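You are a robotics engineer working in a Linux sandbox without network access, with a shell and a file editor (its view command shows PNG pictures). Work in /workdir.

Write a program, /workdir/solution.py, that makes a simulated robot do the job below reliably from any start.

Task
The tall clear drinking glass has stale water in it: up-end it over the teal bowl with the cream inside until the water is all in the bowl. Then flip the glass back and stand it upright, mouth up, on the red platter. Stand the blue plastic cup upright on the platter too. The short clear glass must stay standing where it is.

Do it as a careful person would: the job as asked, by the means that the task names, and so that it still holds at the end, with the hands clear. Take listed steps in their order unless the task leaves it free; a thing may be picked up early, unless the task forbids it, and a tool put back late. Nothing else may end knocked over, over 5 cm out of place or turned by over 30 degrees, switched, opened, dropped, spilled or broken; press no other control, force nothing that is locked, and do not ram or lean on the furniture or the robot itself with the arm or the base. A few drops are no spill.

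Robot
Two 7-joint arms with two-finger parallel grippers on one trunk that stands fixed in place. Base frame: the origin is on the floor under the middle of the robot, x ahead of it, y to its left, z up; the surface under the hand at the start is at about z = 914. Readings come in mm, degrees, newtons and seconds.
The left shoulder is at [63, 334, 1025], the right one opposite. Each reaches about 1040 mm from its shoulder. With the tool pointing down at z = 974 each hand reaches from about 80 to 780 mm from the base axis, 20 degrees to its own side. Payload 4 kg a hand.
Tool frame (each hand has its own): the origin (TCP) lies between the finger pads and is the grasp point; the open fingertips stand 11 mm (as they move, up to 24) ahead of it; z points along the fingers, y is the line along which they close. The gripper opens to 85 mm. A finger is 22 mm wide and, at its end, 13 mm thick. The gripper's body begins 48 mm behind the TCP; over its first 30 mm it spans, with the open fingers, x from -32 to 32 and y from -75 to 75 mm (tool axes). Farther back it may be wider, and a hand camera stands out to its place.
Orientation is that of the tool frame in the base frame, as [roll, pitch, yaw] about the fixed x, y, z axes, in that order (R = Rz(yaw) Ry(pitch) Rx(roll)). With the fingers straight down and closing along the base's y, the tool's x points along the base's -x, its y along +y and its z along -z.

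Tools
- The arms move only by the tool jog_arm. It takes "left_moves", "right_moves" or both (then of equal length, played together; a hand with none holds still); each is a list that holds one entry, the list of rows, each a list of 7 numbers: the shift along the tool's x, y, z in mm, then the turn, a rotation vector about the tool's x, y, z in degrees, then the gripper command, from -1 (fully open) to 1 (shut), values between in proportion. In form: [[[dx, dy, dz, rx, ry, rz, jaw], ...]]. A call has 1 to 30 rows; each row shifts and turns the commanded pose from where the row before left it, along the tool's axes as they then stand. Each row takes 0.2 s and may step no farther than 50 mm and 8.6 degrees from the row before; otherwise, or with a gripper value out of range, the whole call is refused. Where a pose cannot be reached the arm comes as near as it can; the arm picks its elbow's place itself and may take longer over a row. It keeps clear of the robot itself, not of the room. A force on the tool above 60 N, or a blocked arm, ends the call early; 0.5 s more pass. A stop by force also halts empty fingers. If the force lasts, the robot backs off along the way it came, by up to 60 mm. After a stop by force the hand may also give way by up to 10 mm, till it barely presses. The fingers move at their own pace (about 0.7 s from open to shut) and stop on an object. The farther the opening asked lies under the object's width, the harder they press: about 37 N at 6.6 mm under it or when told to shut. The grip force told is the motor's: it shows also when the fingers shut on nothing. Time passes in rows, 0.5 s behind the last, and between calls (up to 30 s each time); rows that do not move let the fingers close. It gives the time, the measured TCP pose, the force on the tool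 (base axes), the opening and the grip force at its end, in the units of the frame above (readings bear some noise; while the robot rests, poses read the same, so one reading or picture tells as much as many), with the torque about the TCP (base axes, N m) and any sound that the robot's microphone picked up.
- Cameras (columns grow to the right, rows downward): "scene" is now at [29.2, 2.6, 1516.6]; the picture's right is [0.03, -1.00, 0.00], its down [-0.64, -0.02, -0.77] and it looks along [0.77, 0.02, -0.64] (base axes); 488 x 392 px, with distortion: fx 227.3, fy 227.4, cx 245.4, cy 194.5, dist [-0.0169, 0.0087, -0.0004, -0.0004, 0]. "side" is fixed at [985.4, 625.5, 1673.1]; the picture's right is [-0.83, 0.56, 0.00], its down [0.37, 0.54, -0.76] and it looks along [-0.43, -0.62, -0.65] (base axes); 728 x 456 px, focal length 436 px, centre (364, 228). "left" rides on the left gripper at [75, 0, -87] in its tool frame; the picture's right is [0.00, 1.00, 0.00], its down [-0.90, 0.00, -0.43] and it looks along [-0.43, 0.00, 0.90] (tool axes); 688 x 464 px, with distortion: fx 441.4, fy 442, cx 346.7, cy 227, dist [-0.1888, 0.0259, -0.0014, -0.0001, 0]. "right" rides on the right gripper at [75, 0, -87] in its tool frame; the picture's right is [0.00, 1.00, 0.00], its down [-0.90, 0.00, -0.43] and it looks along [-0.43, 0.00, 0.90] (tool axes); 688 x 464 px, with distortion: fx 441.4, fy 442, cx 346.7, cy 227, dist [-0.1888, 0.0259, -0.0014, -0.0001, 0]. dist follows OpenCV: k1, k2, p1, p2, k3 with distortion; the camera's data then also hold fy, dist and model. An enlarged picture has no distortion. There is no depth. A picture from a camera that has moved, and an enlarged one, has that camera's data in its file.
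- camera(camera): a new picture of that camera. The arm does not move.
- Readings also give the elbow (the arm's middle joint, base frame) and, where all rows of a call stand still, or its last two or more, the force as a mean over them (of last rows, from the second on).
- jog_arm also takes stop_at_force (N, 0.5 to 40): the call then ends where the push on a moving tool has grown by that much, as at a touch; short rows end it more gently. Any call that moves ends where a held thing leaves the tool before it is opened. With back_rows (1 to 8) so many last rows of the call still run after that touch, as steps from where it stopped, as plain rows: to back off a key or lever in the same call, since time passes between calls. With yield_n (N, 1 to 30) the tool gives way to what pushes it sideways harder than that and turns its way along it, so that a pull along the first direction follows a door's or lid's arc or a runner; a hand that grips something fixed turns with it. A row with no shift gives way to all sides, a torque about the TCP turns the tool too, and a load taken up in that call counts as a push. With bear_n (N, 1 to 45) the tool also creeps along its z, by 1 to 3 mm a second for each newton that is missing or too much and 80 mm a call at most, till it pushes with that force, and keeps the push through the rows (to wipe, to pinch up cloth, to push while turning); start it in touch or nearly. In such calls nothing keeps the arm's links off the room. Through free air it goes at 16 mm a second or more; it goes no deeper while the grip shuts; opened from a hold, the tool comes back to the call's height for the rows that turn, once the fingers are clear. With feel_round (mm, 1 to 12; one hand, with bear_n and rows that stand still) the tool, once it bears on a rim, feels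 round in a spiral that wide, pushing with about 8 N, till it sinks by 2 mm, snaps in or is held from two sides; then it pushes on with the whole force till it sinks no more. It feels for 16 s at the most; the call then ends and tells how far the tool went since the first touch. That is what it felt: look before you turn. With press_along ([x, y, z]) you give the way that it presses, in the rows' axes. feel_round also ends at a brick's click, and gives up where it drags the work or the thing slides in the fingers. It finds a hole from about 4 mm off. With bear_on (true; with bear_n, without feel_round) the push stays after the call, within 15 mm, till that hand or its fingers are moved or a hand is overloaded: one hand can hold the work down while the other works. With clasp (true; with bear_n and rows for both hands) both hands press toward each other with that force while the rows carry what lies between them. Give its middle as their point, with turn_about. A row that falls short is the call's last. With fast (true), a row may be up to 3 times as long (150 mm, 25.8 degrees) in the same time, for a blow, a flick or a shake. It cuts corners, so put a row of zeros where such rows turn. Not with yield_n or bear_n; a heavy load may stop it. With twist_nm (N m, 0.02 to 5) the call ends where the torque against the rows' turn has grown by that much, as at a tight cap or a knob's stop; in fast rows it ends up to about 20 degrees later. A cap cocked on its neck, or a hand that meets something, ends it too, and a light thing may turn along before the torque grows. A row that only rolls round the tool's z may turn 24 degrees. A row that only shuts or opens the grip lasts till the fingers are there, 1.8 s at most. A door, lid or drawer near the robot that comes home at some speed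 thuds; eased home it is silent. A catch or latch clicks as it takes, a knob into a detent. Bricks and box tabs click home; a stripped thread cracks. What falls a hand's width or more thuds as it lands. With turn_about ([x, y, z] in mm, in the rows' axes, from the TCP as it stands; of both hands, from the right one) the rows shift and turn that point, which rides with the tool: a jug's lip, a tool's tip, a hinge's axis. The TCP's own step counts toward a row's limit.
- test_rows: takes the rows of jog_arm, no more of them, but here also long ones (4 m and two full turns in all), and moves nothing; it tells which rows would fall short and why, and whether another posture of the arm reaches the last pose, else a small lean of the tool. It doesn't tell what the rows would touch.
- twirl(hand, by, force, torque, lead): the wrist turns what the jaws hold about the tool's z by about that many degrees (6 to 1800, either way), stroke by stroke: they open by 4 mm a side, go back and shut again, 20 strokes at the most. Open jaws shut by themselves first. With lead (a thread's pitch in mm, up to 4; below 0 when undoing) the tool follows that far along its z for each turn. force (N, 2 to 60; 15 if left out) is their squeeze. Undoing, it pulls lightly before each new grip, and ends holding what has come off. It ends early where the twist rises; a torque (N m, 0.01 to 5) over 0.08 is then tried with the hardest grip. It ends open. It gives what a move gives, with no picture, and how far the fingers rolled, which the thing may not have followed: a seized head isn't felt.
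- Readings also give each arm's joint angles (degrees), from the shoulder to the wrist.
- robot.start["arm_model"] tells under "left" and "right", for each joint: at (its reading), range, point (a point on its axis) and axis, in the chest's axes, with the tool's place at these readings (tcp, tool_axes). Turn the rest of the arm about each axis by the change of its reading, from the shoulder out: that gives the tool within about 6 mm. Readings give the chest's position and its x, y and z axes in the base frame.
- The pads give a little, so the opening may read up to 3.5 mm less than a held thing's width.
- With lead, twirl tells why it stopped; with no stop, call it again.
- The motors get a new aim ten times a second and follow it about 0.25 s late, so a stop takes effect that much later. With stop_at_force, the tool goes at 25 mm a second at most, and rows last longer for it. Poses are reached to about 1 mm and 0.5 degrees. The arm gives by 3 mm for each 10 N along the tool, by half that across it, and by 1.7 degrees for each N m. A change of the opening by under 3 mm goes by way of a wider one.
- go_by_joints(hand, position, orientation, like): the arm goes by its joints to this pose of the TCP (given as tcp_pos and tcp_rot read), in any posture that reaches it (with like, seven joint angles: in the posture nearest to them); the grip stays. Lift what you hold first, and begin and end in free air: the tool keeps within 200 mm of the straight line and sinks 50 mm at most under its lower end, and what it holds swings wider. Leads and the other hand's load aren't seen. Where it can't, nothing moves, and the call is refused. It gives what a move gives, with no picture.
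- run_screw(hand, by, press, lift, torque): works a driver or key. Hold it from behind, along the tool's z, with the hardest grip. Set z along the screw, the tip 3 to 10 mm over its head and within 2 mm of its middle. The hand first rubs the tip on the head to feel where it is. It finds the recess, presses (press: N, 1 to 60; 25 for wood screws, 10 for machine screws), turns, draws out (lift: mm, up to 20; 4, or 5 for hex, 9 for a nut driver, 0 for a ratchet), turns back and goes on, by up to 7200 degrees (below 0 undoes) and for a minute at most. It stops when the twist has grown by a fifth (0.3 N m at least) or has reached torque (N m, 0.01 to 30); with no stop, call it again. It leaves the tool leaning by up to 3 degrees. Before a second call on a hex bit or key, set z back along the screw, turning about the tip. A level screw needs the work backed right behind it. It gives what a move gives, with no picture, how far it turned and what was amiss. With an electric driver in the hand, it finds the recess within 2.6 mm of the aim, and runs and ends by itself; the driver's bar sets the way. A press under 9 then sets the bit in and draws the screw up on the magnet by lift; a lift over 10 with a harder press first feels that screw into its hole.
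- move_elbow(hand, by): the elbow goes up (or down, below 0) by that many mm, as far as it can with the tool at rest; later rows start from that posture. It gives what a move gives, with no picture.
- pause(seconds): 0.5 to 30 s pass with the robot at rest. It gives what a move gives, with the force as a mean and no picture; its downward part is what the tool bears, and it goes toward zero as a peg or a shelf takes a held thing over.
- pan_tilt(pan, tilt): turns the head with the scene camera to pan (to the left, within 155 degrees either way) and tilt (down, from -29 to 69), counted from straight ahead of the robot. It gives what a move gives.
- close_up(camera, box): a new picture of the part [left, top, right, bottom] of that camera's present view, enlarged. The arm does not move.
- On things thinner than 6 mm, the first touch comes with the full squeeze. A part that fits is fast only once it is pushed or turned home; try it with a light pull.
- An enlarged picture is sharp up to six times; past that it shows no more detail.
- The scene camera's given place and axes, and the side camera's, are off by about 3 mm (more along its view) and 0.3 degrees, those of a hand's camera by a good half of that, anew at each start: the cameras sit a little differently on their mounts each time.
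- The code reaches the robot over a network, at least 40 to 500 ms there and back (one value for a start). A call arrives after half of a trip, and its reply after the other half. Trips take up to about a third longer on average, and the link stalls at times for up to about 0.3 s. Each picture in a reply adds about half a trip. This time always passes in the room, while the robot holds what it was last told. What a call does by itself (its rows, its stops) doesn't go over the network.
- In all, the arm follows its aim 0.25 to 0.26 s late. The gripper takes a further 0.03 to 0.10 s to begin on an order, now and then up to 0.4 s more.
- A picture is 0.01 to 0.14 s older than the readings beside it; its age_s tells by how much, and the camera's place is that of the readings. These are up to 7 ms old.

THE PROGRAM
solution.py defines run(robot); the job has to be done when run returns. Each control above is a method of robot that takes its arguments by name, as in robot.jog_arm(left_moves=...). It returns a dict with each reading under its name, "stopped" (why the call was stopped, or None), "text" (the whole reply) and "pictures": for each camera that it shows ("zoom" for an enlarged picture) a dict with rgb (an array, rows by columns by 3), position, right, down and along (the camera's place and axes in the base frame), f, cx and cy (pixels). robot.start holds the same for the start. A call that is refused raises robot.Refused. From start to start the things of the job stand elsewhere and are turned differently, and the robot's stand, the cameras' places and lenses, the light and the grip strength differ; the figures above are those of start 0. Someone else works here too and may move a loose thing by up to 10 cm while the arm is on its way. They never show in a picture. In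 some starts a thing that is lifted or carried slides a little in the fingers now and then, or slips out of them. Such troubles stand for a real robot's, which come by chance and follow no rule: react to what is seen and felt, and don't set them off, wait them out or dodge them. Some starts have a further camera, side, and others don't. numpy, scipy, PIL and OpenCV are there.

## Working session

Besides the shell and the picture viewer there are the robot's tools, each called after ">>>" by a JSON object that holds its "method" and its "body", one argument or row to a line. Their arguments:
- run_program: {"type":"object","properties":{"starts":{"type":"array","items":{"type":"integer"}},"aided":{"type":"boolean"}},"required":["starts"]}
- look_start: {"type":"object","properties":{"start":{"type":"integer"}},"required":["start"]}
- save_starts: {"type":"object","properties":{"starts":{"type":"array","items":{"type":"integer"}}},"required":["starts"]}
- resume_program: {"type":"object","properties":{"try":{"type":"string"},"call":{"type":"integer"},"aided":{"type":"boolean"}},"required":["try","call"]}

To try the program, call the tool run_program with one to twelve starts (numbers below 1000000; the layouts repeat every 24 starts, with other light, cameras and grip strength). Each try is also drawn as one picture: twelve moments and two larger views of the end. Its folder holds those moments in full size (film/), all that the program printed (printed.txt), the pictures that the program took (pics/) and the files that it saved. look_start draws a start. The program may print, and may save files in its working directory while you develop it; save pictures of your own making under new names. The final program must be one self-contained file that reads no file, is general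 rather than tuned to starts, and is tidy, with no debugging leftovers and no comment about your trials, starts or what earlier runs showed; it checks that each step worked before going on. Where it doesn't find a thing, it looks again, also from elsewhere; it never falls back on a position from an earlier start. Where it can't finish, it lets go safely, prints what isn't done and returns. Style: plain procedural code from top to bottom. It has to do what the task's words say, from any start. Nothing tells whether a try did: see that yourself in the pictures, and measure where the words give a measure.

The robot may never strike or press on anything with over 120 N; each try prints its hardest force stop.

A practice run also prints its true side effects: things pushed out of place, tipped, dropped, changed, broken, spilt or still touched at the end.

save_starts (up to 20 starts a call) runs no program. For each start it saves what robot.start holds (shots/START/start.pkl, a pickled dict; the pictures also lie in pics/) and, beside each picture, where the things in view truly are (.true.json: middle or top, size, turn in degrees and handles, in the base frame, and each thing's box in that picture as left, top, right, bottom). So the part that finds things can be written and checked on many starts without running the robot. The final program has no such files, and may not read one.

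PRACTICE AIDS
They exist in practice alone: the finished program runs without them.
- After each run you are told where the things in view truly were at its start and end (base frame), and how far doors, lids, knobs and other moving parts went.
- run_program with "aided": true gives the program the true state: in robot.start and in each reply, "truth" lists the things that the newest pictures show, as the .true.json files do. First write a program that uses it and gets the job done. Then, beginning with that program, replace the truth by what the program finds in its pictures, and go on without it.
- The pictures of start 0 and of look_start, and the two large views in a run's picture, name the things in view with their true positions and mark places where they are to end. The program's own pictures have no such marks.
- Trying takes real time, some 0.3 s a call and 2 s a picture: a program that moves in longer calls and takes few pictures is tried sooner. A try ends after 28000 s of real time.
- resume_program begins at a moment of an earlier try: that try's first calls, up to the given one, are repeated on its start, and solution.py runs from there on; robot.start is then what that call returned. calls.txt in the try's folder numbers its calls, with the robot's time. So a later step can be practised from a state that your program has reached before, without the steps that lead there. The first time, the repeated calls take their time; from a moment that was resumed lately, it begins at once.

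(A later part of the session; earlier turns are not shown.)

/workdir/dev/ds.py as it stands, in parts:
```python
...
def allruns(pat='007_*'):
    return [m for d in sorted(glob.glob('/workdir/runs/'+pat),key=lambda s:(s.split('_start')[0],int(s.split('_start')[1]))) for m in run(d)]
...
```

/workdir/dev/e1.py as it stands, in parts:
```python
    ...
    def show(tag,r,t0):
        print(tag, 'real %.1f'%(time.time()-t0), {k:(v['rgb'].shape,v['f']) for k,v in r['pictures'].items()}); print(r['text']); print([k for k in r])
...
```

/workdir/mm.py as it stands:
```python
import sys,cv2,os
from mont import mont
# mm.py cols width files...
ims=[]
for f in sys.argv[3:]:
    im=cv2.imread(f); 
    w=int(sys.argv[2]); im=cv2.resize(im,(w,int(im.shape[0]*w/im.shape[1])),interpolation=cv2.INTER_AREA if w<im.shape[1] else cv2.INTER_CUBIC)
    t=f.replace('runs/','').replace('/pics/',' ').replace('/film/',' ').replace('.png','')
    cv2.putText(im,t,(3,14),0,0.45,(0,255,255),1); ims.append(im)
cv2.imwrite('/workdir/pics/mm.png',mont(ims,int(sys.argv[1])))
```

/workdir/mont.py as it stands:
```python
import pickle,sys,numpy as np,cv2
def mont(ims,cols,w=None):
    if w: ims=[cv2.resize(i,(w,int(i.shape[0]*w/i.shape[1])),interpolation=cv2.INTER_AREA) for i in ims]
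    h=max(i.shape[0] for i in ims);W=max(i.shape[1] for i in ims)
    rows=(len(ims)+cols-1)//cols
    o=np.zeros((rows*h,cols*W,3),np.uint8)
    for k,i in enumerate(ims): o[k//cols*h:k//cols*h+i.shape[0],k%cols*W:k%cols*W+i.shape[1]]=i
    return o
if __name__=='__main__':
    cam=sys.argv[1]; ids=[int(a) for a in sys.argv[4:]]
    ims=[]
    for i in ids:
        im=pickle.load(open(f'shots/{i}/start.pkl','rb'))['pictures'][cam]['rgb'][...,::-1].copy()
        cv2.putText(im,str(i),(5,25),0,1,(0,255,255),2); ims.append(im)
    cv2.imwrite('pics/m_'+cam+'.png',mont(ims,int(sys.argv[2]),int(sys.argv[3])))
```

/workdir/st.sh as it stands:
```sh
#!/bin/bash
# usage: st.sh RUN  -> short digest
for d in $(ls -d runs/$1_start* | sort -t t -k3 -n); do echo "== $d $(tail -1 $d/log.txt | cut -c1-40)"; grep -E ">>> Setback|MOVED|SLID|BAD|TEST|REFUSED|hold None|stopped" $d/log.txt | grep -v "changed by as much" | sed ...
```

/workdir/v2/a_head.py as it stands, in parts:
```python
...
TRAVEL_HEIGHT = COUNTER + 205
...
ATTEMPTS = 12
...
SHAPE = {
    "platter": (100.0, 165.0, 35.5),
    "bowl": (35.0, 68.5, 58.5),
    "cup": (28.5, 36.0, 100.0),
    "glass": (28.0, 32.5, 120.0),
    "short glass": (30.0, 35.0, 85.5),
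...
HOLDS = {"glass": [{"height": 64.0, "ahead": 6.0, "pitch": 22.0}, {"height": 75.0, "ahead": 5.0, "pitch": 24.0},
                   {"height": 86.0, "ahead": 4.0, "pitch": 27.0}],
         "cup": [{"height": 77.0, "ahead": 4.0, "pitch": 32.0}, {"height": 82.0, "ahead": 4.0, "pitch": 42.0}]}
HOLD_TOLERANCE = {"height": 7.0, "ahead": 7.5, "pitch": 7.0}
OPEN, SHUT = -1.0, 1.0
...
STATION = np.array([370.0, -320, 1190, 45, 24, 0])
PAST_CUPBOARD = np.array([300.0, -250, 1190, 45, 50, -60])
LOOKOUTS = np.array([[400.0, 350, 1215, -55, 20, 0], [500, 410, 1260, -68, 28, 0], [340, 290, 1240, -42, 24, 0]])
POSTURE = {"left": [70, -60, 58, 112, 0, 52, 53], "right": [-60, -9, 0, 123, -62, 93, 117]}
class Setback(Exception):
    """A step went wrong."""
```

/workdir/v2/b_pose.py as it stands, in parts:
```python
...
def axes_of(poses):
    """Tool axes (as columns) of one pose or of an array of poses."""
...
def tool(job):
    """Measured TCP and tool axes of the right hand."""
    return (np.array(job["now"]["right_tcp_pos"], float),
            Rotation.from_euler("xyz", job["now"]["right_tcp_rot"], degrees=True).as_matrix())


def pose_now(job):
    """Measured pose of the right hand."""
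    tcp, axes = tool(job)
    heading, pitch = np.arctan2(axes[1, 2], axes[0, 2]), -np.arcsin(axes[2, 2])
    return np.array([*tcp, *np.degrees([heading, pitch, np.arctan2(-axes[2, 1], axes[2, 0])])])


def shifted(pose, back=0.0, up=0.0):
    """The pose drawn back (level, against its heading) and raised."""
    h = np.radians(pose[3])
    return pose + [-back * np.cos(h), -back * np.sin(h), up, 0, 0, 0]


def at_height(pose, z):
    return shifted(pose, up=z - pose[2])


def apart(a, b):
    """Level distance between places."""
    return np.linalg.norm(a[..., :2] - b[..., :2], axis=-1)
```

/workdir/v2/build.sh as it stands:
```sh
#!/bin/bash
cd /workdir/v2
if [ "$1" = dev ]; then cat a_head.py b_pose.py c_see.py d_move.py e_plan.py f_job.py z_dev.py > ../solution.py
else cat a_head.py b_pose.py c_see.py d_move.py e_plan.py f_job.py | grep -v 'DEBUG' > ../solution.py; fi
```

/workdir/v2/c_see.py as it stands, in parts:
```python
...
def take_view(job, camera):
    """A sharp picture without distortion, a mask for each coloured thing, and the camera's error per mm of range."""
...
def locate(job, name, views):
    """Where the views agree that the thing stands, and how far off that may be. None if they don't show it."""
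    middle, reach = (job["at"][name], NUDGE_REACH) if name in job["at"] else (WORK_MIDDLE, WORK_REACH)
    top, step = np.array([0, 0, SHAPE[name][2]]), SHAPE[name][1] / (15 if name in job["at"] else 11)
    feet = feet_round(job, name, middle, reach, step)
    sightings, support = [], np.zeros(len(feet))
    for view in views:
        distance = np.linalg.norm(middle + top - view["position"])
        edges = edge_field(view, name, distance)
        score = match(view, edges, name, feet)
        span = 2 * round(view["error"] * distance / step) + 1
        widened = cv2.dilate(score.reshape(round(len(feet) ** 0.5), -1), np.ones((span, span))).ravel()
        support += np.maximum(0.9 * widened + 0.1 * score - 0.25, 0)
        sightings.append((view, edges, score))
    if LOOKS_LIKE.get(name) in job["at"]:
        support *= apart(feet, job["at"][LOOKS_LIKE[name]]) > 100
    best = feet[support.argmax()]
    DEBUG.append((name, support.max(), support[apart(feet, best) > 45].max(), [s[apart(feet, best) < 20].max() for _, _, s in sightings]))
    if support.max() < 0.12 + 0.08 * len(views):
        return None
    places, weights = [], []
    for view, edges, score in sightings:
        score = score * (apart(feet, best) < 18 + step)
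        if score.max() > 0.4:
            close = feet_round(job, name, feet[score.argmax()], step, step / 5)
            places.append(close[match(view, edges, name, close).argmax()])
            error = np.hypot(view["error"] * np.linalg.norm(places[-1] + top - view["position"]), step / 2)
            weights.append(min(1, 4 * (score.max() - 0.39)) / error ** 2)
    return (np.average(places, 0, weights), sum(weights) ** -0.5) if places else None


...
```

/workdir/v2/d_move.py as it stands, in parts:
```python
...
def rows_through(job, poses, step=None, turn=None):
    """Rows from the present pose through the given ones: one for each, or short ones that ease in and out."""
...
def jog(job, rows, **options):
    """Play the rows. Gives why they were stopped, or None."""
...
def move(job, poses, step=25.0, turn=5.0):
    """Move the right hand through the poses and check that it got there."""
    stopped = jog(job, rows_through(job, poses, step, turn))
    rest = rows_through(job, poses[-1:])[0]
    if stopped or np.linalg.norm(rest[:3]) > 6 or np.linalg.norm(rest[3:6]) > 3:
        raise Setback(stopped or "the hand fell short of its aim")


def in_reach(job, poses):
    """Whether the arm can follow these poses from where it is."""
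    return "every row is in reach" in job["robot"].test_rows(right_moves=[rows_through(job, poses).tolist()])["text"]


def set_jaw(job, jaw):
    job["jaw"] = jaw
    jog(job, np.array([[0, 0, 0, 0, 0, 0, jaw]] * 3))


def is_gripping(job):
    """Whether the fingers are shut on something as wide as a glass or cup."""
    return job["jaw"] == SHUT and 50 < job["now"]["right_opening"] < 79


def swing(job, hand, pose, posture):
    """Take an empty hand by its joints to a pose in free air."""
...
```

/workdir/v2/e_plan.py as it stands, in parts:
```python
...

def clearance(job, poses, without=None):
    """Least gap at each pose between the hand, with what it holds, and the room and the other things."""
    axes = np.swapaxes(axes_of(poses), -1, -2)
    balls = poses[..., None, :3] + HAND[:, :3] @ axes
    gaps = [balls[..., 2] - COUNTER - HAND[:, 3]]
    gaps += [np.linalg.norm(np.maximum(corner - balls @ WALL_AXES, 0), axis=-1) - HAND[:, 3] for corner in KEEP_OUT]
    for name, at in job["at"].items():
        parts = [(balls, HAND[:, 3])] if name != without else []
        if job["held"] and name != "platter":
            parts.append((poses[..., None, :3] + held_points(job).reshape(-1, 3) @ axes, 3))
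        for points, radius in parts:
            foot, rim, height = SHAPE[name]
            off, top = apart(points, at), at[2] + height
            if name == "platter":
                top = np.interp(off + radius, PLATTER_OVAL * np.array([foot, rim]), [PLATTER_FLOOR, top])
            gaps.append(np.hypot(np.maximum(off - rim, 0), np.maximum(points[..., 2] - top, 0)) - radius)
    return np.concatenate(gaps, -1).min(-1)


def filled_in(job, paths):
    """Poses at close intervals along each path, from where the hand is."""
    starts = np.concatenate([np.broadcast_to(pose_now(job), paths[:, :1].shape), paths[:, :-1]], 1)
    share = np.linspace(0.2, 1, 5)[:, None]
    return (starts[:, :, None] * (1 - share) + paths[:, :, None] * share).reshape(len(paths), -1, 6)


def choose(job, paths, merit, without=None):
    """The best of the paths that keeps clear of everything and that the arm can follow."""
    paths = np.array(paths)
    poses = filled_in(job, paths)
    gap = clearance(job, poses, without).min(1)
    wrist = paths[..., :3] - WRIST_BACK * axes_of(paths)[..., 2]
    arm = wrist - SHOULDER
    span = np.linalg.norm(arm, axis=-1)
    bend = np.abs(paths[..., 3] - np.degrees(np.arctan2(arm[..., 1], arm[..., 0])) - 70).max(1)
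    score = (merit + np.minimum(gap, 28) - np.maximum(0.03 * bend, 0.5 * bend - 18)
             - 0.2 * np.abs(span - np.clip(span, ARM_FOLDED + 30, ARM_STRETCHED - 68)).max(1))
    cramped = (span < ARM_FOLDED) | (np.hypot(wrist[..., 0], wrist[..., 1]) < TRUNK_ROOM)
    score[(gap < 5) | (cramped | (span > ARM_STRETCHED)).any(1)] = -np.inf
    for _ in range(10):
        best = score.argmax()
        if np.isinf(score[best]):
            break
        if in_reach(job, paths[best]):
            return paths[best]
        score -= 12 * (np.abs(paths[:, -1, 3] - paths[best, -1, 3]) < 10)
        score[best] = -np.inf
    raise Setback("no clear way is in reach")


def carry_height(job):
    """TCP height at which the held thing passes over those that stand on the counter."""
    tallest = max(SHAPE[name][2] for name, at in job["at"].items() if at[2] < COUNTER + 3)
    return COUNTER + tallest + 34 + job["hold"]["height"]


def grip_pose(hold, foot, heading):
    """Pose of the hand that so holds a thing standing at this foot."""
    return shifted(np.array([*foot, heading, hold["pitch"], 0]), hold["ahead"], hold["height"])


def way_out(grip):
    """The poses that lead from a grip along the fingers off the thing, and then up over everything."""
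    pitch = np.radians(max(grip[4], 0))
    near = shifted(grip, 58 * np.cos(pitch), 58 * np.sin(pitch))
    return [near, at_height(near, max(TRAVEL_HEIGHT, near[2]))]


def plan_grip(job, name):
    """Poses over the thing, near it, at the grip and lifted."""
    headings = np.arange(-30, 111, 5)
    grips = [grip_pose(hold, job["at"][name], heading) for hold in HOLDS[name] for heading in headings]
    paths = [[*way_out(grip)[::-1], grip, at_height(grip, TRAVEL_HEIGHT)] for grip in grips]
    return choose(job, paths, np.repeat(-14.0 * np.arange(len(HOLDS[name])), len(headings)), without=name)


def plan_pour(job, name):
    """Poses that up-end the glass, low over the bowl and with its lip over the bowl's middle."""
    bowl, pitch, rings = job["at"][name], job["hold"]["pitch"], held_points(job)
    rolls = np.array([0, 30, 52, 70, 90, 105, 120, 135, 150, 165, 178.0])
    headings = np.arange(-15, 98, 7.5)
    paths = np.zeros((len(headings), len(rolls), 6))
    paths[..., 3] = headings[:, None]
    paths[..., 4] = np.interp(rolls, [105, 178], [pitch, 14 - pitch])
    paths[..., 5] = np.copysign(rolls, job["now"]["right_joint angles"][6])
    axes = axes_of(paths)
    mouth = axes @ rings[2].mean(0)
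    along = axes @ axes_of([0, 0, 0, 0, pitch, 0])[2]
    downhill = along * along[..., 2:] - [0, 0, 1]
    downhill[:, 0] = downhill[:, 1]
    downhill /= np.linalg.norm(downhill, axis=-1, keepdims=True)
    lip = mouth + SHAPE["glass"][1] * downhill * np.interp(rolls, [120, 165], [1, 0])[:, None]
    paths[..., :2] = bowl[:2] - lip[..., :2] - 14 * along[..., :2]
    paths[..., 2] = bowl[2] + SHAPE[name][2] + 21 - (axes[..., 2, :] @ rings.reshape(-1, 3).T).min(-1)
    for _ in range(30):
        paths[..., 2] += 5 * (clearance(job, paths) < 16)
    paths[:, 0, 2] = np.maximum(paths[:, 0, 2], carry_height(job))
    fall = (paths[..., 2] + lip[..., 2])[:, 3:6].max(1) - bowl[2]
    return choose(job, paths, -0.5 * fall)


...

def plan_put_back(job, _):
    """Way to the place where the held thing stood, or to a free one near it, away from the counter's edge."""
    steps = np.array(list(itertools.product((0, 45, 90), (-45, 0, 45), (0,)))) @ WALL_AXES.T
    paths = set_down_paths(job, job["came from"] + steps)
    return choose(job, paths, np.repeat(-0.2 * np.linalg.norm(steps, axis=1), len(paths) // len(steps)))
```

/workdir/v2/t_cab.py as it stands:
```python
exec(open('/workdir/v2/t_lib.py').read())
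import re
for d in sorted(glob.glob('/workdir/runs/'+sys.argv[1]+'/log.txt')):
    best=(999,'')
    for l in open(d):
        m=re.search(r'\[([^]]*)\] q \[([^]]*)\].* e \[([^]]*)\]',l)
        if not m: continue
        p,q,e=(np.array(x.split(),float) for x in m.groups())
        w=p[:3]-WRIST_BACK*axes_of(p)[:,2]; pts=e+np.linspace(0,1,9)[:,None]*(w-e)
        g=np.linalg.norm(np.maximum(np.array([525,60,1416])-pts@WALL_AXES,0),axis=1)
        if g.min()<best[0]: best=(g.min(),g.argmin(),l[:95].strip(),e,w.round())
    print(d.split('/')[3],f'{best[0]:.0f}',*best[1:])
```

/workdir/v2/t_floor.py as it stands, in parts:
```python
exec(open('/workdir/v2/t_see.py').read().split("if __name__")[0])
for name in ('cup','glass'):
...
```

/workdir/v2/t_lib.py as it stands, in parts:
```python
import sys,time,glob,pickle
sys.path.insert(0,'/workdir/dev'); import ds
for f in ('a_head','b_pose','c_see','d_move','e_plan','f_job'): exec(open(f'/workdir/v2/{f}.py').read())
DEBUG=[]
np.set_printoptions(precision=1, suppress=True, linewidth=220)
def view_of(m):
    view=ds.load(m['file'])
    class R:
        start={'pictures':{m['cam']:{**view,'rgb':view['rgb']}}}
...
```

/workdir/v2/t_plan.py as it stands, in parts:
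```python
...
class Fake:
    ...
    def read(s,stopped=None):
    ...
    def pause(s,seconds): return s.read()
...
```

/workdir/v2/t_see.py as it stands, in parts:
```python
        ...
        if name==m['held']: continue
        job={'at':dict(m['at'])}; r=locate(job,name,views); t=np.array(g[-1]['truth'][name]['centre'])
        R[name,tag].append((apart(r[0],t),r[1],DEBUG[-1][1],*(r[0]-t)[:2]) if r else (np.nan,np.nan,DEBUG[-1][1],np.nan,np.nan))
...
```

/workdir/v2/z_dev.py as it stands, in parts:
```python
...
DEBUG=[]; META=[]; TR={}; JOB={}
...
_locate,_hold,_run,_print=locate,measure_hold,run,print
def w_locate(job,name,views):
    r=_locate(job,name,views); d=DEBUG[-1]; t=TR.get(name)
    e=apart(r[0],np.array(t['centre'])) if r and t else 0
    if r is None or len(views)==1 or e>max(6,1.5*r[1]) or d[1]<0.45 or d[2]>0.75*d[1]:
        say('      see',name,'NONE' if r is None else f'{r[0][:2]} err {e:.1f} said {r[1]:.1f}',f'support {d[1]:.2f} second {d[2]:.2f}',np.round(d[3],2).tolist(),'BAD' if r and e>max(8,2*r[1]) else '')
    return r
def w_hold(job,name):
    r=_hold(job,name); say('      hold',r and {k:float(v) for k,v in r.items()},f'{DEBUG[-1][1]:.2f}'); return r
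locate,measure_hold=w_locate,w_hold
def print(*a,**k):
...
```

>>> {"method": "run_program", "body": {
  "starts": [4,28,10,12,13,33,35,38,41,42],
  "aided": true
}}

```text
start 4: the program ran to its end; ended at 171 s after 95 calls; force stops 0; side effects: none; picture: runs/017_start4/film.png
truly, at the start (base frame, mm): water glass middle [417.0, -64.0, 974.0], turned -135.0 degrees; soup bowl middle [522.0, -140.0, 944.0], turned -124.0 degrees; red platter middle [704.0, 193.0, 933.0], turned 48.0 degrees; plastic cup middle [388.0, 70.0, 964.0], turned 43.0 degrees; short glass middle [742.0, -120.0, 957.0], turned -135.0 degrees
truly, at the end (base frame, mm): water glass middle [756.0, 215.0, 980.0], turned 172.0 degrees; soup bowl middle [522.0, -140.0, 944.0], turned -124.0 degrees; red platter middle [704.0, 193.0, 933.0], turned 48.0 degrees; plastic cup middle [658.0, 178.0, 970.0], turned 19.0 degrees; short glass middle [742.0, -120.0, 957.0], turned -135.0 degrees
truly, parts that move: wide top drawer slides from 0 (shut) to 453 (open) mm: 0 at the start, 0 to 0 on the way, 0 at the end
Done: the water is in the bowl, and the glass and the cup stand on the platter.

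start 28: the program ran to its end; ended at 199 s after 121 calls; force stops 0; side effects: none; picture: runs/017_start28/film.png
truly, at the start (base frame, mm): water glass middle [417.0, -64.0, 974.0], turned -135.0 degrees; soup bowl middle [522.0, -140.0, 944.0], turned -124.0 degrees; red platter middle [704.0, 193.0, 933.0], turned 48.0 degrees; plastic cup middle [388.0, 70.0, 964.0], turned 43.0 degrees; short glass middle [742.0, -120.0, 957.0], turned -135.0 degrees
truly, at the end (base frame, mm): water glass middle [753.0, 211.0, 980.0], turned 155.0 degrees; soup bowl middle [522.0, -140.0, 944.0], turned -124.0 degrees; red platter middle [704.0, 193.0, 933.0], turned 48.0 degrees; plastic cup middle [657.0, 175.0, 970.0], turned 20.0 degrees; short glass middle [742.0, -120.0, 957.0], turned -135.0 degrees
truly, parts that move: wide top drawer slides from 0 (shut) to 453 (open) mm: 0 at the start, 0 to 0 on the way, 0 at the end
Setback: the glass slid in the fingers and needs a new grip
Done: the water is in the bowl, and the glass and the cup stand on the platter.

start 10: the program ran to its end; ended at 170 s after 87 calls; force stops 0; side effects: none; picture: runs/017_start10/film.png
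truly, at the start (base frame, mm): water glass middle [453.0, -99.0, 974.0], turned -135.0 degrees; soup bowl middle [621.0, -196.0, 944.0], turned 161.0 degrees; red platter middle [757.0, 134.0, 933.0], turned -135.0 degrees; plastic cup middle [549.0, 25.0, 964.0], turned 125.0 degrees; short glass middle [778.0, -155.0, 957.0], turned -135.0 degrees
truly, at the end (base frame, mm): water glass middle [807.0, 151.0, 980.0], turned -149.0 degrees; soup bowl middle [621.0, -196.0, 944.0], turned 161.0 degrees; red platter middle [757.0, 134.0, 933.0], turned -135.0 degrees; plastic cup middle [713.0, 118.0, 970.0], turned 114.0 degrees; short glass middle [778.0, -155.0, 957.0], turned -135.0 degrees
truly, parts that move: wide top drawer slides from 0 (shut) to 453 (open) mm: 0 at the start, 0 to 0 on the way, 0 at the end
Done: the water is in the bowl, and the glass and the cup stand on the platter.

start 12: the program ran to its end; ended at 150 s after 87 calls; force stops 0; side effects: none; picture: runs/017_start12/film.png
truly, at the start (base frame, mm): water glass middle [488.0, -64.0, 974.0], turned -135.0 degrees; soup bowl middle [647.0, -194.0, 944.0], turned 136.0 degrees; red platter middle [792.0, 170.0, 933.0], turned -135.0 degrees; plastic cup middle [705.0, -73.0, 964.0], turned 58.0 degrees; short glass middle [813.0, -120.0, 957.0], turned -135.0 degrees
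truly, at the end (base frame, mm): water glass middle [785.0, 220.0, 980.0], turned -143.0 degrees; soup bowl middle [647.0, -194.0, 944.0], turned 136.0 degrees; red platter middle [792.0, 170.0, 933.0], turned -135.0 degrees; plastic cup middle [786.0, 124.0, 970.0], turned 40.0 degrees; short glass middle [813.0, -120.0, 957.0], turned -135.0 degrees
truly, parts that move: wide top drawer slides from 0 (shut) to 453 (open) mm: 0 at the start, 0 to 0 on the way, 0 at the end
Done: the water is in the bowl, and the glass and the cup stand on the platter.

start 13: the program ran to its end; ended at 179 s after 88 calls; force stops 0; side effects: none; picture: runs/017_start13/film.png
truly, at the start (base frame, mm): water glass middle [488.0, -64.0, 974.0], turned -135.0 degrees; soup bowl middle [651.0, -146.0, 944.0], turned -132.0 degrees; red platter middle [792.0, 170.0, 933.0], turned -135.0 degrees; plastic cup middle [533.0, 42.0, 964.0], turned -27.0 degrees; short glass middle [813.0, -120.0, 957.0], turned -135.0 degrees
truly, at the end (base frame, mm): water glass middle [842.0, 190.0, 980.0], turned -149.0 degrees; soup bowl middle [651.0, -146.0, 944.0], turned -132.0 degrees; red platter middle [792.0, 170.0, 933.0], turned -135.0 degrees; plastic cup middle [748.0, 154.0, 970.0], turned -51.0 degrees; short glass middle [813.0, -120.0, 957.0], turned -135.0 degrees
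truly, parts that move: wide top drawer slides from 0 (shut) to 453 (open) mm: 0 at the start, 0 to 0 on the way, 0 at the end
Done: the water is in the bowl, and the glass and the cup stand on the platter.

start 33: the program ran to its end; ended at 148 s after 87 calls; force stops 0; side effects: none; picture: runs/017_start33/film.png
truly, at the start (base frame, mm): water glass middle [453.0, -99.0, 974.0], turned -135.0 degrees; soup bowl middle [561.0, -208.0, 944.0], turned -121.0 degrees; red platter middle [757.0, 134.0, 933.0], turned -135.0 degrees; plastic cup middle [600.0, -28.0, 964.0], turned 38.0 degrees; short glass middle [778.0, -156.0, 957.0], turned -135.0 degrees
truly, at the end (base frame, mm): water glass middle [785.0, 172.0, 980.0], turned -142.0 degrees; soup bowl middle [561.0, -208.0, 944.0], turned -121.0 degrees; red platter middle [757.0, 134.0, 933.0], turned -135.0 degrees; plastic cup middle [738.0, 88.0, 970.0], turned 60.0 degrees; short glass middle [778.0, -156.0, 957.0], turned -135.0 degrees
truly, parts that move: wide top drawer slides from 0 (shut) to 453 (open) mm: 0 at the start, 0 to 0 on the way, 0 at the end
Done: the water is in the bowl, and the glass and the cup stand on the platter.

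start 35: the program ran to its end; ended at 155 s after 87 calls; force stops 0; side effects: none; picture: runs/017_start35/film.png
truly, at the start (base frame, mm): water glass middle [417.0, -134.0, 974.0], turned -135.0 degrees; soup bowl middle [564.0, -240.0, 944.0], turned -116.0 degrees; red platter middle [643.0, 97.0, 933.0], turned 124.0 degrees; plastic cup middle [392.0, -17.0, 964.0], turned -101.0 degrees; short glass middle [742.0, -191.0, 957.0], turned -135.0 degrees
truly, at the end (base frame, mm): water glass middle [682.0, 132.0, 980.0], turned -136.0 degrees; soup bowl middle [564.0, -240.0, 944.0], turned -116.0 degrees; red platter middle [643.0, 97.0, 933.0], turned 124.0 degrees; plastic cup middle [604.0, 66.0, 970.0], turned -95.0 degrees; short glass middle [742.0, -191.0, 957.0], turned -135.0 degrees
truly, parts that move: wide top drawer slides from 0 (shut) to 453 (open) mm: 0 at the start, 0 to 0 on the way, 0 at the end
Done: the water is in the bowl, and the glass and the cup stand on the platter.

start 38: the program ran to its end; ended at 168 s after 87 calls; force stops 0; side effects: none; picture: runs/017_start38/film.png
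truly, at the start (base frame, mm): water glass middle [417.0, -64.0, 974.0], turned -135.0 degrees; soup bowl middle [575.0, -53.0, 944.0], turned 135.0 degrees; red platter middle [721.0, 170.0, 933.0], turned -135.0 degrees; plastic cup middle [426.0, 70.0, 964.0], turned -75.0 degrees; short glass middle [742.0, -120.0, 957.0], turned -135.0 degrees
truly, at the end (base frame, mm): water glass middle [762.0, 208.0, 980.0], turned -142.0 degrees; soup bowl middle [575.0, -53.0, 944.0], turned 135.0 degrees; red platter middle [721.0, 170.0, 933.0], turned -135.0 degrees; plastic cup middle [686.0, 144.0, 970.0], turned -87.0 degrees; short glass middle [742.0, -120.0, 957.0], turned -135.0 degrees
truly, parts that move: wide top drawer slides from 0 (shut) to 453 (open) mm: 0 at the start, 0 to 0 on the way, 0 at the end
Done: the water is in the bowl, and the glass and the cup stand on the platter.

start 41: the program ran to its end; ended at 142 s after 87 calls; force stops 0; side effects: none; picture: runs/017_start41/film.png
truly, at the start (base frame, mm): water glass middle [488.0, -134.0, 974.0], turned -135.0 degrees; soup bowl middle [648.0, -163.0, 944.0], turned -64.0 degrees; red platter middle [792.0, 99.0, 933.0], turned -135.0 degrees; plastic cup middle [467.0, -33.0, 964.0], turned -40.0 degrees; short glass middle [813.0, -191.0, 957.0], turned -135.0 degrees
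truly, at the end (base frame, mm): water glass middle [841.0, 116.0, 980.0], turned -150.0 degrees; soup bowl middle [648.0, -163.0, 944.0], turned -63.0 degrees; red platter middle [792.0, 99.0, 933.0], turned -135.0 degrees; plastic cup middle [748.0, 85.0, 970.0], turned -46.0 degrees; short glass middle [813.0, -191.0, 957.0], turned -135.0 degrees
truly, parts that move: wide top drawer slides from 0 (shut) to 453 (open) mm: 0 at the start, 0 to 0 on the way, 0 at the end
Done: the water is in the bowl, and the glass and the cup stand on the platter.

start 42: the program ran to its end; ended at 149 s after 88 calls; force stops 0; side effects: none; picture: runs/017_start42/film.png
truly, at the start (base frame, mm): water glass middle [453.0, -28.0, 974.0], turned -135.0 degrees; soup bowl middle [602.0, -78.0, 944.0], turned -141.0 degrees; red platter middle [724.0, 211.0, 933.0], turned -130.0 degrees; plastic cup middle [520.0, 70.0, 964.0], turned 167.0 degrees; short glass middle [778.0, -85.0, 957.0], turned -135.0 degrees
truly, at the end (base frame, mm): water glass middle [764.0, 248.0, 980.0], turned -145.0 degrees; soup bowl middle [602.0, -78.0, 944.0], turned -141.0 degrees; red platter middle [724.0, 211.0, 933.0], turned -130.0 degrees; plastic cup middle [687.0, 182.0, 970.0], turned 162.0 degrees; short glass middle [778.0, -85.0, 957.0], turned -135.0 degrees
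truly, parts that move: wide top drawer slides from 0 (shut) to 453 (open) mm: 0 at the start, 0 to 0 on the way, 0 at the end
Done: the water is in the bowl, and the glass and the cup stand on the platter.
```

```bash
cd /workdir; ./st.sh 017 120 8; python3 v2/t_cab.py '017_*' | cut -c1-70; grep -h "hardest\|force" runs/017_start4/printed.txt | head -3; python3 - <<'EOF'
import glob,re
for d in sorted(glob.glob('/workdir/runs/01[67]_*')):
    F=[int(x) for x in re.findall(r' F(\d+) ',open(d+'/log.txt').read())]; print(d[-9:],max(F),end='; ')
EOF
```

```text
== runs/017_start4 >>> Done: the water is in the bowl, and 
SLID glass [-8.2  2.  18.6] tilt 0 z 920.0
see glass [765.3 205.9] err 13.0 said 6.2 support 0.45 second 0.11 [0.36, 0.61] BAD
== runs/017_start10 >>> Done: the water is in the bowl, and 
== runs/017_start12 >>> Done: the water is in the bowl, and 
== runs/017_start13 >>> Done: the water is in the bowl, and 
MOVED cup [533.0, 42.0, 964.0] -> [563.0, 96.0, 964.0] tilt 0
MOVED cup [563.0, 96.0, 964.0] -> [568.0, 105.0, 964.0] tilt 0
== runs/017_start28 >>> Done: the water is in the bowl, and 
>>> Setback: the glass slid in the fingers and needs a new grip
see glass [763.8 204.7] err 12.5 said 6.0 support 0.52 second 0.10 [0.42, 0.63] BAD
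== runs/017_start33 >>> Done: the water is in the bowl, and 
MOVED cup [600.0, -28.0, 964.0] -> [603.0, -29.0, 964.0] tilt 0
== runs/017_start35 >>> Done: the water is in the bowl, and 
== runs/017_start38 >>> Done: the water is in the bowl, and 
== runs/017_start41 >>> Done: the water is in the bowl, and 
SLID glass [-3.2  1.4  6.3] tilt 0 z 920.0
== runs/017_start42 >>> Done: the water is in the bowl, and 
017_start10 88 4 57 121s come_over<pick_up [ 542  -26 1119   80   32  
017_start12 94 3 66 121s pick_up [ 701  -79 1109   70   32    0] q [-1
017_start13 81 3 58 128s come_over<pick_up [ 566   51 1121   85   32  
017_start28 105 1 116 192s regroup [ 637  126 1119   67   24    0] q [
017_start33 92 2 78 138s set_down [ 717   39 1119   68   32    0] q [ 
017_start35 78 3 78 144s set_down [ 596   10 1119   83   32    0] q [-
017_start38 99 1 78 155s set_down [ 673   89 1119   75   32    0] q [ 
017_start4 101 1 90 164s regroup [ 637  125 1120   67   24    0] q [ -
017_start41 96 1 78 132s set_down [ 727   35 1119   67   32    0] q [ 
017_start42 99 4 58 109s come_over<pick_up [ 513   22 1118   80   32  
16_start0 3; 6_start16 3; 6_start17 3; 16_start3 3; 16_start4 2; 16_start5 4; 16_start6 4; 16_start7 3; 16_start8 3; 16_start9 4; 7_start10 3; 7_start12 3; 7_start13 4; 7_start28 4; 7_start33 3; 7_start35 4; 7_start38 3; 17_start4 3; 7_start41 3; 7_start42 3; 
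```

View /workdir/runs/017_start38/film.png

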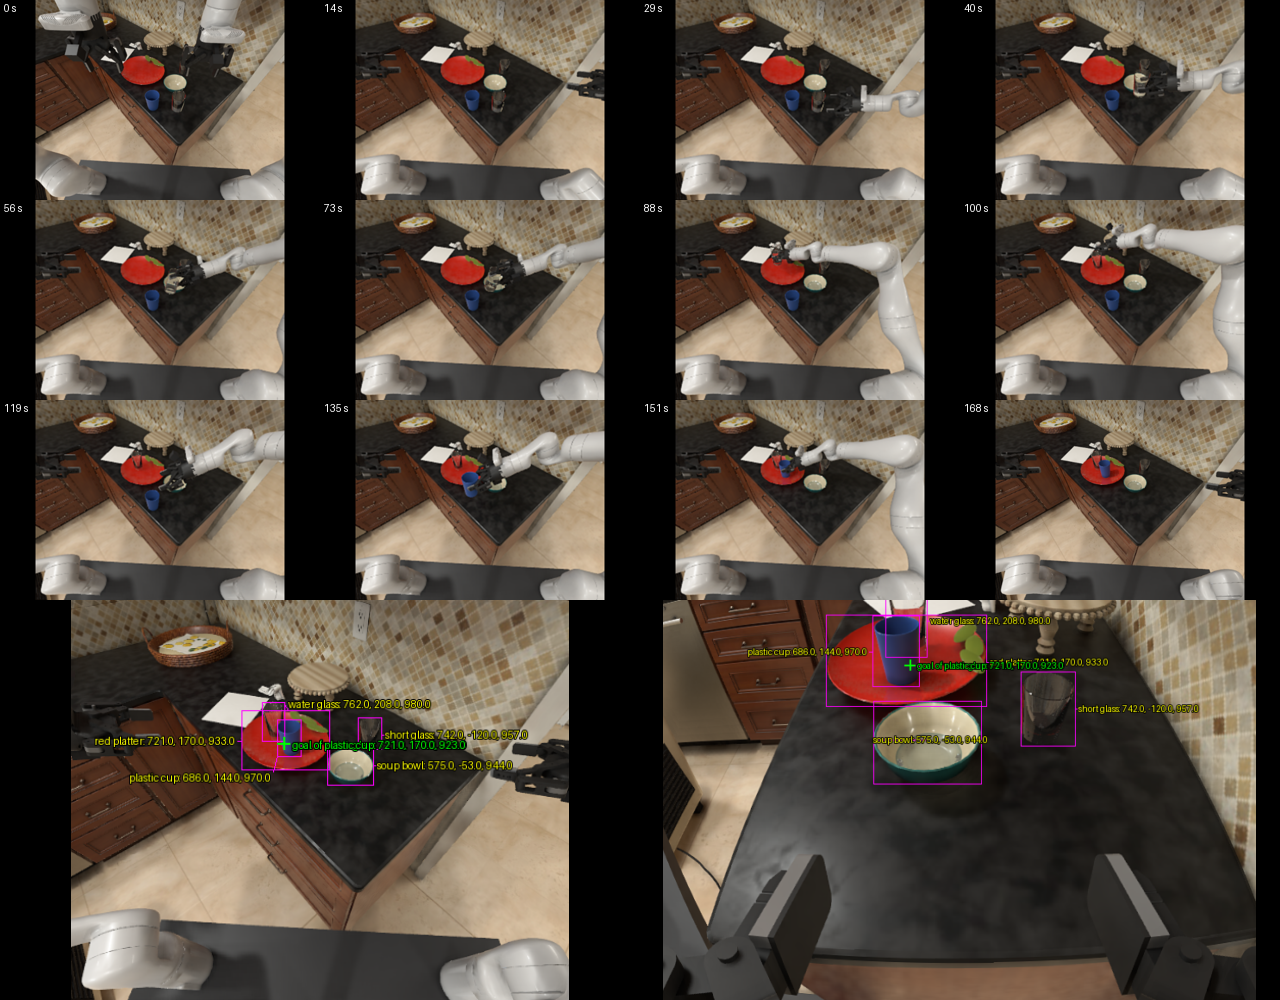

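```bash
cd /workdir; grep -E "pour " runs/017_start38/log.txt | cut -c1-70; cat > solution.py <<'EOF'
def run(robot):
    for s in (1,1,1,2,2,2,4,4):
        r=robot.pause(seconds=s); print(s,r['right_contact_force'],r['right_ft_torque'],end=' | ')
EOF
```

```text
20 43s come_over<pour [ 546  -58 1112   97   22    0] q [-16  38 -26  
24 49s pour [ 500  -53 1073   98   22   52] q [-13  34 -19  94 -60  75
28 56s pour [ 500  -42 1050   98   22   87] q [-10  36 -15  96 -63  74
29 60s pour [ 523  -35 1044   97   16  120] q [ -8  42 -13  93 -68  78
30 64s pour [ 570  -40 1109   97   -8  178] q [-10  53 -16  84 -82  93
31 68s pour [ 570  -40 1108   97   -8  178] q [-10  53 -16  84 -82  93
33 73s pour [ 502  -40 1063   98   22   91] q [ -9  35 -14  94 -63  76
34 77s pour [ 548  -58 1126   98   22    0] q [-16  38 -26  79 -54  78
```

>>> {"method": "resume_program", "body": {
  "try": "017_start38",
  "call": 20
}}

```text
start 38: the program ran to its end; ended at 66 s after 8 calls; force stops 0; side effects: water glass n5 is still touched; picture: runs/018_start38/film.png
truly, at the start (base frame, mm): water glass middle [417.0, -64.0, 974.0], turned -135.0 degrees; soup bowl middle [575.0, -53.0, 944.0], turned 135.0 degrees; red platter middle [721.0, 170.0, 933.0], turned -135.0 degrees; plastic cup middle [426.0, 70.0, 964.0], turned -75.0 degrees; short glass middle [742.0, -120.0, 957.0], turned -135.0 degrees
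truly, at the end (base frame, mm): water glass middle [545.0, -48.0, 1107.0], turned -113.0 degrees; soup bowl middle [575.0, -53.0, 944.0], turned 135.0 degrees; red platter middle [721.0, 170.0, 933.0], turned -135.0 degrees; plastic cup middle [426.0, 70.0, 964.0], turned -75.0 degrees; short glass middle [742.0, -120.0, 957.0], turned -135.0 degrees; wide top drawer middle [707.0, 116.0, 758.0], slid to 0.0 (shut 0.0, open 453.0)
truly, parts that move: wide top drawer slides from 0 (shut) to 453 (open) mm: 0 at the start, 0 to 0 on the way, 0 at the end
1 [-0.4, 0.3, -3.1] [-0.04, 0.05, 0.01] | 1 [1.5, 0.3, -2.2] [0.0, 0.0, 0.0] | 1 [0.0, 0.0, -2.5] [-0.02, 0.01, 0.01] | 2 [0.2, 0.9, -2.9] [-0.01, -0.01, -0.02] | 2 [-0.3, 0.4, -2.5] [-0.03, -0.01, -0.01] | 2 [0.3, 0.7, -2.8] [-0.05, -0.01, 0.03] | 4 [-0.4, 0.5, -3.0] [-0.04, 0.02, -0.01] | 4 [-0.1, -0.6, -2.1] [0.01, 0.01, 0.01] |
```

>>> {"method": "resume_program", "body": {
  "try": "017_start38",
  "call": 34
}}

```text
start 38: the program ran to its end; ended at 99 s after 8 calls; force stops 0; side effects: water glass n5 is still touched; picture: runs/019_start38/film.png
truly, at the start (base frame, mm): water glass middle [417.0, -64.0, 974.0], turned -135.0 degrees; soup bowl middle [575.0, -53.0, 944.0], turned 135.0 degrees; red platter middle [721.0, 170.0, 933.0], turned -135.0 degrees; plastic cup middle [426.0, 70.0, 964.0], turned -75.0 degrees; short glass middle [742.0, -120.0, 957.0], turned -135.0 degrees
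truly, at the end (base frame, mm): water glass middle [546.0, -49.0, 1123.0], turned -105.0 degrees; soup bowl middle [575.0, -53.0, 944.0], turned 135.0 degrees; red platter middle [721.0, 170.0, 933.0], turned -135.0 degrees; plastic cup middle [426.0, 70.0, 964.0], turned -75.0 degrees; short glass middle [742.0, -120.0, 957.0], turned -135.0 degrees; wide top drawer middle [707.0, 116.0, 758.0], slid to 0.0 (shut 0.0, open 453.0)
truly, parts that move: wide top drawer slides from 0 (shut) to 453 (open) mm: 0 at the start, 0 to 0 on the way, 0 at the end
1 [0.0, 0.1, -2.1] [-0.03, 0.01, 0.0] | 1 [0.7, -0.1, -2.1] [0.03, -0.03, -0.01] | 1 [0.3, 0.6, -2.8] [-0.03, -0.03, 0.02] | 2 [-0.2, 0.0, -2.2] [-0.05, -0.01, -0.02] | 2 [-0.6, -0.4, -2.3] [-0.06, 0.0, 0.0] | 2 [-0.5, -0.4, -1.9] [0.0, -0.01, -0.01] | 4 [0.1, 0.3, -1.8] [-0.03, 0.0, 0.06] | 4 [0.1, 0.0, -2.6] [-0.03, -0.03, 0.01] |
```

```bash
cd /workdir; cat > /tmp/t6.py <<'EOF'
exec(open('/workdir/v2/t_lib.py').read())
F=[]
for s in (38,12):
    M=ds.allruns(f'017_start{s}'); H=[m for m in M if m['cam']=='right' and m['held']=='glass']
    F+=[H[0]['file'],H[-3]['file'],H[-1]['file'],[m for m in M if m['cam']=='right'][-1]['file']]
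print(*F)
EOF
python3 mm.py 4 420 $(python3 /tmp/t6.py)
```

```text
(no output)
```

View /workdir/pics/mm.png

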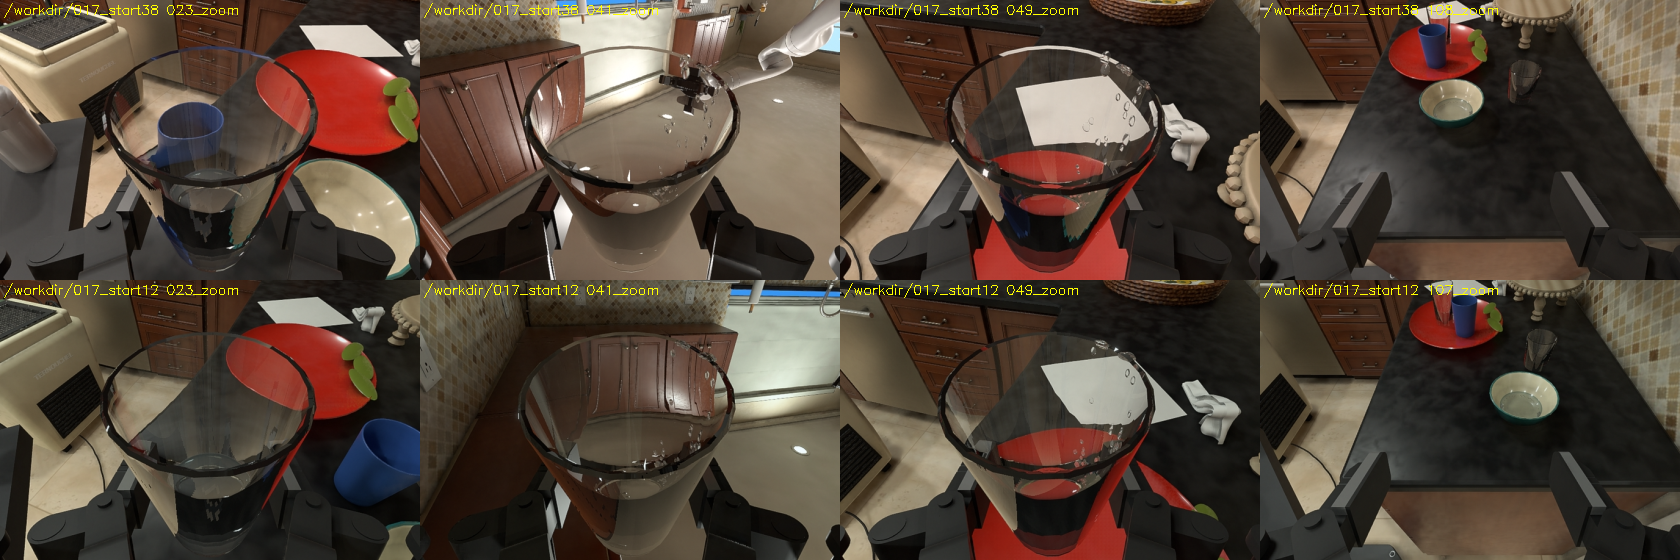

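```bash
cd /workdir/v2; python3 - <<'EOF'
def sub(f,a,b):
    s=open(f).read(); assert s.count(a)==1,(f,a); open(f,'w').write(s.replace(a,b))
sub('e_plan.py','def clearance(job, poses, without=None):','def clearance(job, poses, without=()):')
sub('e_plan.py','if name != without else []','if name not in without else []')
sub('e_plan.py','def choose(job, paths, merit, without=None):','def choose(job, paths, merit, without=()):')
sub('e_plan.py','without=name)','without=[name])')
sub('e_plan.py','def plan_put_back(job, _):','def plan_put_back(job):')
sub('e_plan.py','''def plan_pour(job, name):''','''def mouth_way(job, axes):
    """The way that the held thing's mouth faces at these tool axes."""
    return axes @ axes_of([0, 0, 0, 0, job["hold"]["pitch"], 0])[2]


def plan_pour(job, name):''')
sub('e_plan.py','''    mouth = axes @ rings[2].mean(0)
    along = axes @ axes_of([0, 0, 0, 0, pitch, 0])[2]
''','''    mouth, along = axes @ rings[2].mean(0), mouth_way(job, axes)
''')
EOF
cat > f_job.py <<'EOF'
# ---------------------------------------------------------------- the job's steps

def look(job, needed):
    """Bring the things' places up to date. Search all over, and from elsewhere, for needed ones that don't show.

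    Gives the needed ones that weren't found.
    """
    for attempt in range(len(LOOKOUTS) + 1):
        if attempt > 1:
            job["lookout"] = (job["lookout"] + 1) % len(LOOKOUTS)
            swing(job, "left", LOOKOUTS[job["lookout"]], POSTURE["left"])
        views = [take_view(job, camera) for camera in ("scene", "left", "right")[:2 if job["held"] else 3]]
        for name in SHAPE:
            place, error = locate(job, name, views) if name != job["held"] else (None, None)
            if place is None:
                if name in needed:
                    job["at"].pop(name, None)
            elif name not in job["at"] or error < 4 or apart(place, job["at"][name]) > 1.5 * error:
                job["at"][name] = place
        missing = [name for name in needed if name not in job["at"]]
        if not missing:
            break
    return missing


def stayed(job, *names):
    """Look again. Gives whether these things are still where they were."""
    before = {name: job["at"][name] for name in names}
    missing = look(job, names)
    if missing:
        raise Setback(f"the {missing[0]} is out of sight")
    return all(apart(job["at"][name], at) < 11 + SHAPE[name][1] / 30 for name, at in before.items())


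def check_hold(job):
    """See how the held thing sits in the fingers now. Gives whether it has slid."""
    if not is_gripping(job):
        raise Setback(f"the {job['held']} has slipped out")
    seen, old = measure_hold(job, job["held"]), job["hold"]
    if seen:
        job["hold"] = {key: seen[key] if abs(seen[key] - old[key]) > limit else old[key]
                       for key, limit in HOLD_TOLERANCE.items()}
    return job["hold"] != old


def come_over(job, plan, *names):
    """Go to the first pose of a plan about these things, and plan anew until the plan still fits there."""
    for _ in range(4):
        path = plan(job, *names)
        move(job, path[:1])
        slid = job["held"] and check_hold(job)
        if stayed(job, *names) and not slid and clearance(job, filled_in(job, path[None]), names).min() > 2:
            return path
    raise Setback("things keep shifting")


def pick_up(job, name):
    """Grip the thing from the side and lift it."""
    heading, pitch = come_over(job, plan_grip, name)[0, 3:5]
    job["hold"] = hold = next(hold for hold in HOLDS[name] if hold["pitch"] == pitch)
    move(job, way_out(grip_pose(hold, job["at"][name], heading))[:1])
    place, _ = locate(job, name, [take_view(job, "right")])
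    if place is None or apart(place, job["at"][name]) > 8:
        raise Setback(f"the {name} is no longer in front of the fingers")
    grip = grip_pose(hold, place, heading)
    move(job, [way_out(grip)[0], grip], step=12)
    seen = measure_hold(job, name)
    if seen is None or abs(seen["aside"]) > 7 or abs(seen["ahead"] - hold["ahead"]) > 11:
        raise Setback(f"the {name} is not between the fingers")
    set_jaw(job, SHUT)
    if not is_gripping(job):
        set_jaw(job, OPEN)
        raise Setback(f"the fingers missed the {name}")
    del job["at"][name]
    job["held"], job["came from"] = name, place
    move(job, [at_height(grip, carry_height(job))], step=8)
    check_hold(job)


def pour(job):
    """Up-end the glass over the bowl, let it drain, see that it hangs mouth down and turn it back."""
    path = come_over(job, plan_pour, "bowl")
    move(job, path[1:3])
    if check_hold(job) or not stayed(job, "bowl"):
        raise Setback("the glass or the bowl shifted before the pour")
    move(job, path[3:7], turn=2.2)
    move(job, path[7:])
    job["now"] = job["robot"].pause(seconds=3)
    height = job["hold"]["height"]
    check_hold(job)
    job["poured"] = bool(mouth_way(job, tool(job)[1])[2] < -0.8)
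    move(job, [shifted(pose, up=15 + abs(job["hold"]["height"] - height)) for pose in path[::-1]], turn=6.5)
    check_hold(job)
    if not job["poured"]:
        raise Setback("the glass did not come to hang mouth down")
    if not stayed(job, "bowl"):
        print("The bowl was moved during the pour, so some water may have missed it.")


def set_down(job, plan, *onto):
    """Lower the held thing by this plan until it stands, let go, draw back and see that it stays up."""
    name, grip = job["held"], come_over(job, plan, *onto)[1]
    move(job, [shifted(grip, up=42)], step=15)
    if not stayed(job, *onto):
        raise Setback(f"the place for the {name} has been moved")
    touched = jog(job, rows_through(job, [shifted(grip, up=-24)], 3, 5), stop_at_force=4)
    if not (touched and is_gripping(job)) or pose_now(job)[2] > grip[2] + 14:
        raise Setback(f"the {name} found no footing")
    set_jaw(job, OPEN)
    job["held"], job["at"][name] = None, shifted(grip, -job["hold"]["ahead"], -job["hold"]["height"])[:3]
    move(job, way_out(pose_now(job)), step=14)
    if not stayed(job, name):
        raise Setback(f"the {name} is not where it was put down")


def regroup(job):
    """Take the right hand up, upright and back to its station, with whatever it still holds."""
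    if not is_gripping(job):
        job["held"] = None
    pose = pose_now(job)
    if pose[4] > 70:
        swing(job, "left", LOOKOUTS[0], POSTURE["left"])
        swing(job, "right", PAST_CUPBOARD, job["now"]["right_joint angles"])
        swing(job, "right", STATION, POSTURE["right"])
        return
    if job["jaw"] == OPEN and pose[2] < TRAVEL_HEIGHT - 20:
        pose = way_out(pose)[0]
    height = max(pose[2], carry_height(job) if job["held"] else TRAVEL_HEIGHT)
    pitch = job["hold"]["pitch"] if job["held"] else STATION[4]
    up = at_height(pose, height)
    upright, home = np.array([*up[:4], pitch, 0]), np.array([*STATION[:4], pitch, 0])
    move(job, [pose, up, (up + upright) / 2, upright])
    if job["held"] or in_reach(job, [at_height(home, height), home]):
        move(job, [at_height(home, height), home])
    else:
        swing(job, "right", home, POSTURE["right"])
    if not job["held"] and job["jaw"] == SHUT:
        set_jaw(job, OPEN)


def hold_is_poor(job):
    """Whether the held thing has slid too far to be stood inside the platter's rim, or to be up-ended."""
    height, pitch = job["hold"]["height"], job["hold"]["pitch"]
    return height < 40 if job["poured"] else not (46 < height < SHAPE["glass"][2] - 15 and 8 < pitch < 40)


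def left_to_do(job):
    """The things that don't yet stand on the platter as they should, in the order of the task."""
    placed = [name for name in HOLDS if name in job["at"] and "platter" in job["at"]
              and apart(job["at"][name], job["at"]["platter"]) < 85]
    return [name for name in HOLDS if name not in placed or (name == "glass" and not job["poured"])]


def errand(job, name):
    """Bring the thing to the platter, the glass by way of the bowl."""
    if not job["held"]:
        pick_up(job, name)
    if hold_is_poor(job):
        set_down(job, plan_put_back)
        raise Setback(f"the {name} slid in the fingers and needs a new grip")
    if not job["poured"]:
        pour(job)
    set_down(job, plan_on_platter, "platter")


def run(robot):
    job = {"robot": robot, "now": robot.start, "at": {}, "held": None, "hold": None, "came from": None,
           "jaw": OPEN, "lookout": 0, "poured": False}
    for _ in range(ATTEMPTS):
        try:
            regroup(job)
            missing = look(job, [name for name in SHAPE if name != job["held"]])
            if missing:
                print("Not seen standing:", ", ".join(missing))
            if set(missing) - {"short glass"}:
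                break
            if not left_to_do(job):
                print("Done: the water is in the bowl, and the glass and the cup stand on the platter.")
                return
            errand(job, job["held"] or left_to_do(job)[0])
        except (Setback, robot.Refused) as trouble:
            print("Setback:", trouble)
    try:
        regroup(job)
        if job["held"]:
            set_down(job, plan_put_back)
            regroup(job)
    except (Setback, robot.Refused) as trouble:
        print("Setback:", trouble)
    undone = ["pour the water into the bowl"] * (not job["poured"])
    undone += [f"stand the {name} on the platter" for name in left_to_do(job)]
    print("Not done:", "; ".join(undone) or "the last look at the result")
EOF
python3 - <<'EOF'
def sub(f,a,b):
    s=open(f).read(); assert s.count(a)==1,(f,a); open(f,'w').write(s.replace(a,b))
sub('c_see.py','''how far off that may be. None if they don't show it."""''','''how far off that may be. None for both if it isn't seen."""''')
sub('c_see.py','''len(views):
        return None
''','''len(views):
        return None, None
''')
sub('c_see.py','if places else None','if places else (None, None)')
sub('z_dev.py','''    r=_locate(job,name,views); d=DEBUG[-1]''','''    r0=_locate(job,name,views); r=None if r0[0] is None else r0; d=DEBUG[-1]''')
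sub('z_dev.py',"""else '')
    return r
""","""else '')
    return r0
""")
sub('t_see.py',"r=locate(job,name,views);","r=locate(job,name,views); r=None if r[0] is None else r;")
EOF
cd ..; v2/build.sh; python3 -m pyflakes solution.py 2>&1 | head; awk 'length>120{print FILENAME": "FNR": "length}' solution.py; wc solution.py; (python3 v2/t_plan.py 3 2 > /tmp/n.txt &  python3 v2/t_plan.py 0 0 | grep -vc "ok $"; wait); sed 's/| Setback: no clear way is in reach//g; s/array//g' /tmp/n.txt | cut -c1-330
```

```text
python3.13: No module named pyflakes
  643  3946 30776 solution.py
0
15 glass fails 0 spare 22 cab 263 apart 92 Setback: no clear way is in reach         {'glass': ([405.,  17.]), 'bowl': ([ 557., -175.]), 'platter': ([721., 170.]), 'cup': ([495.,  -3.]), 'short glass': ([ 742., -120.])}
```

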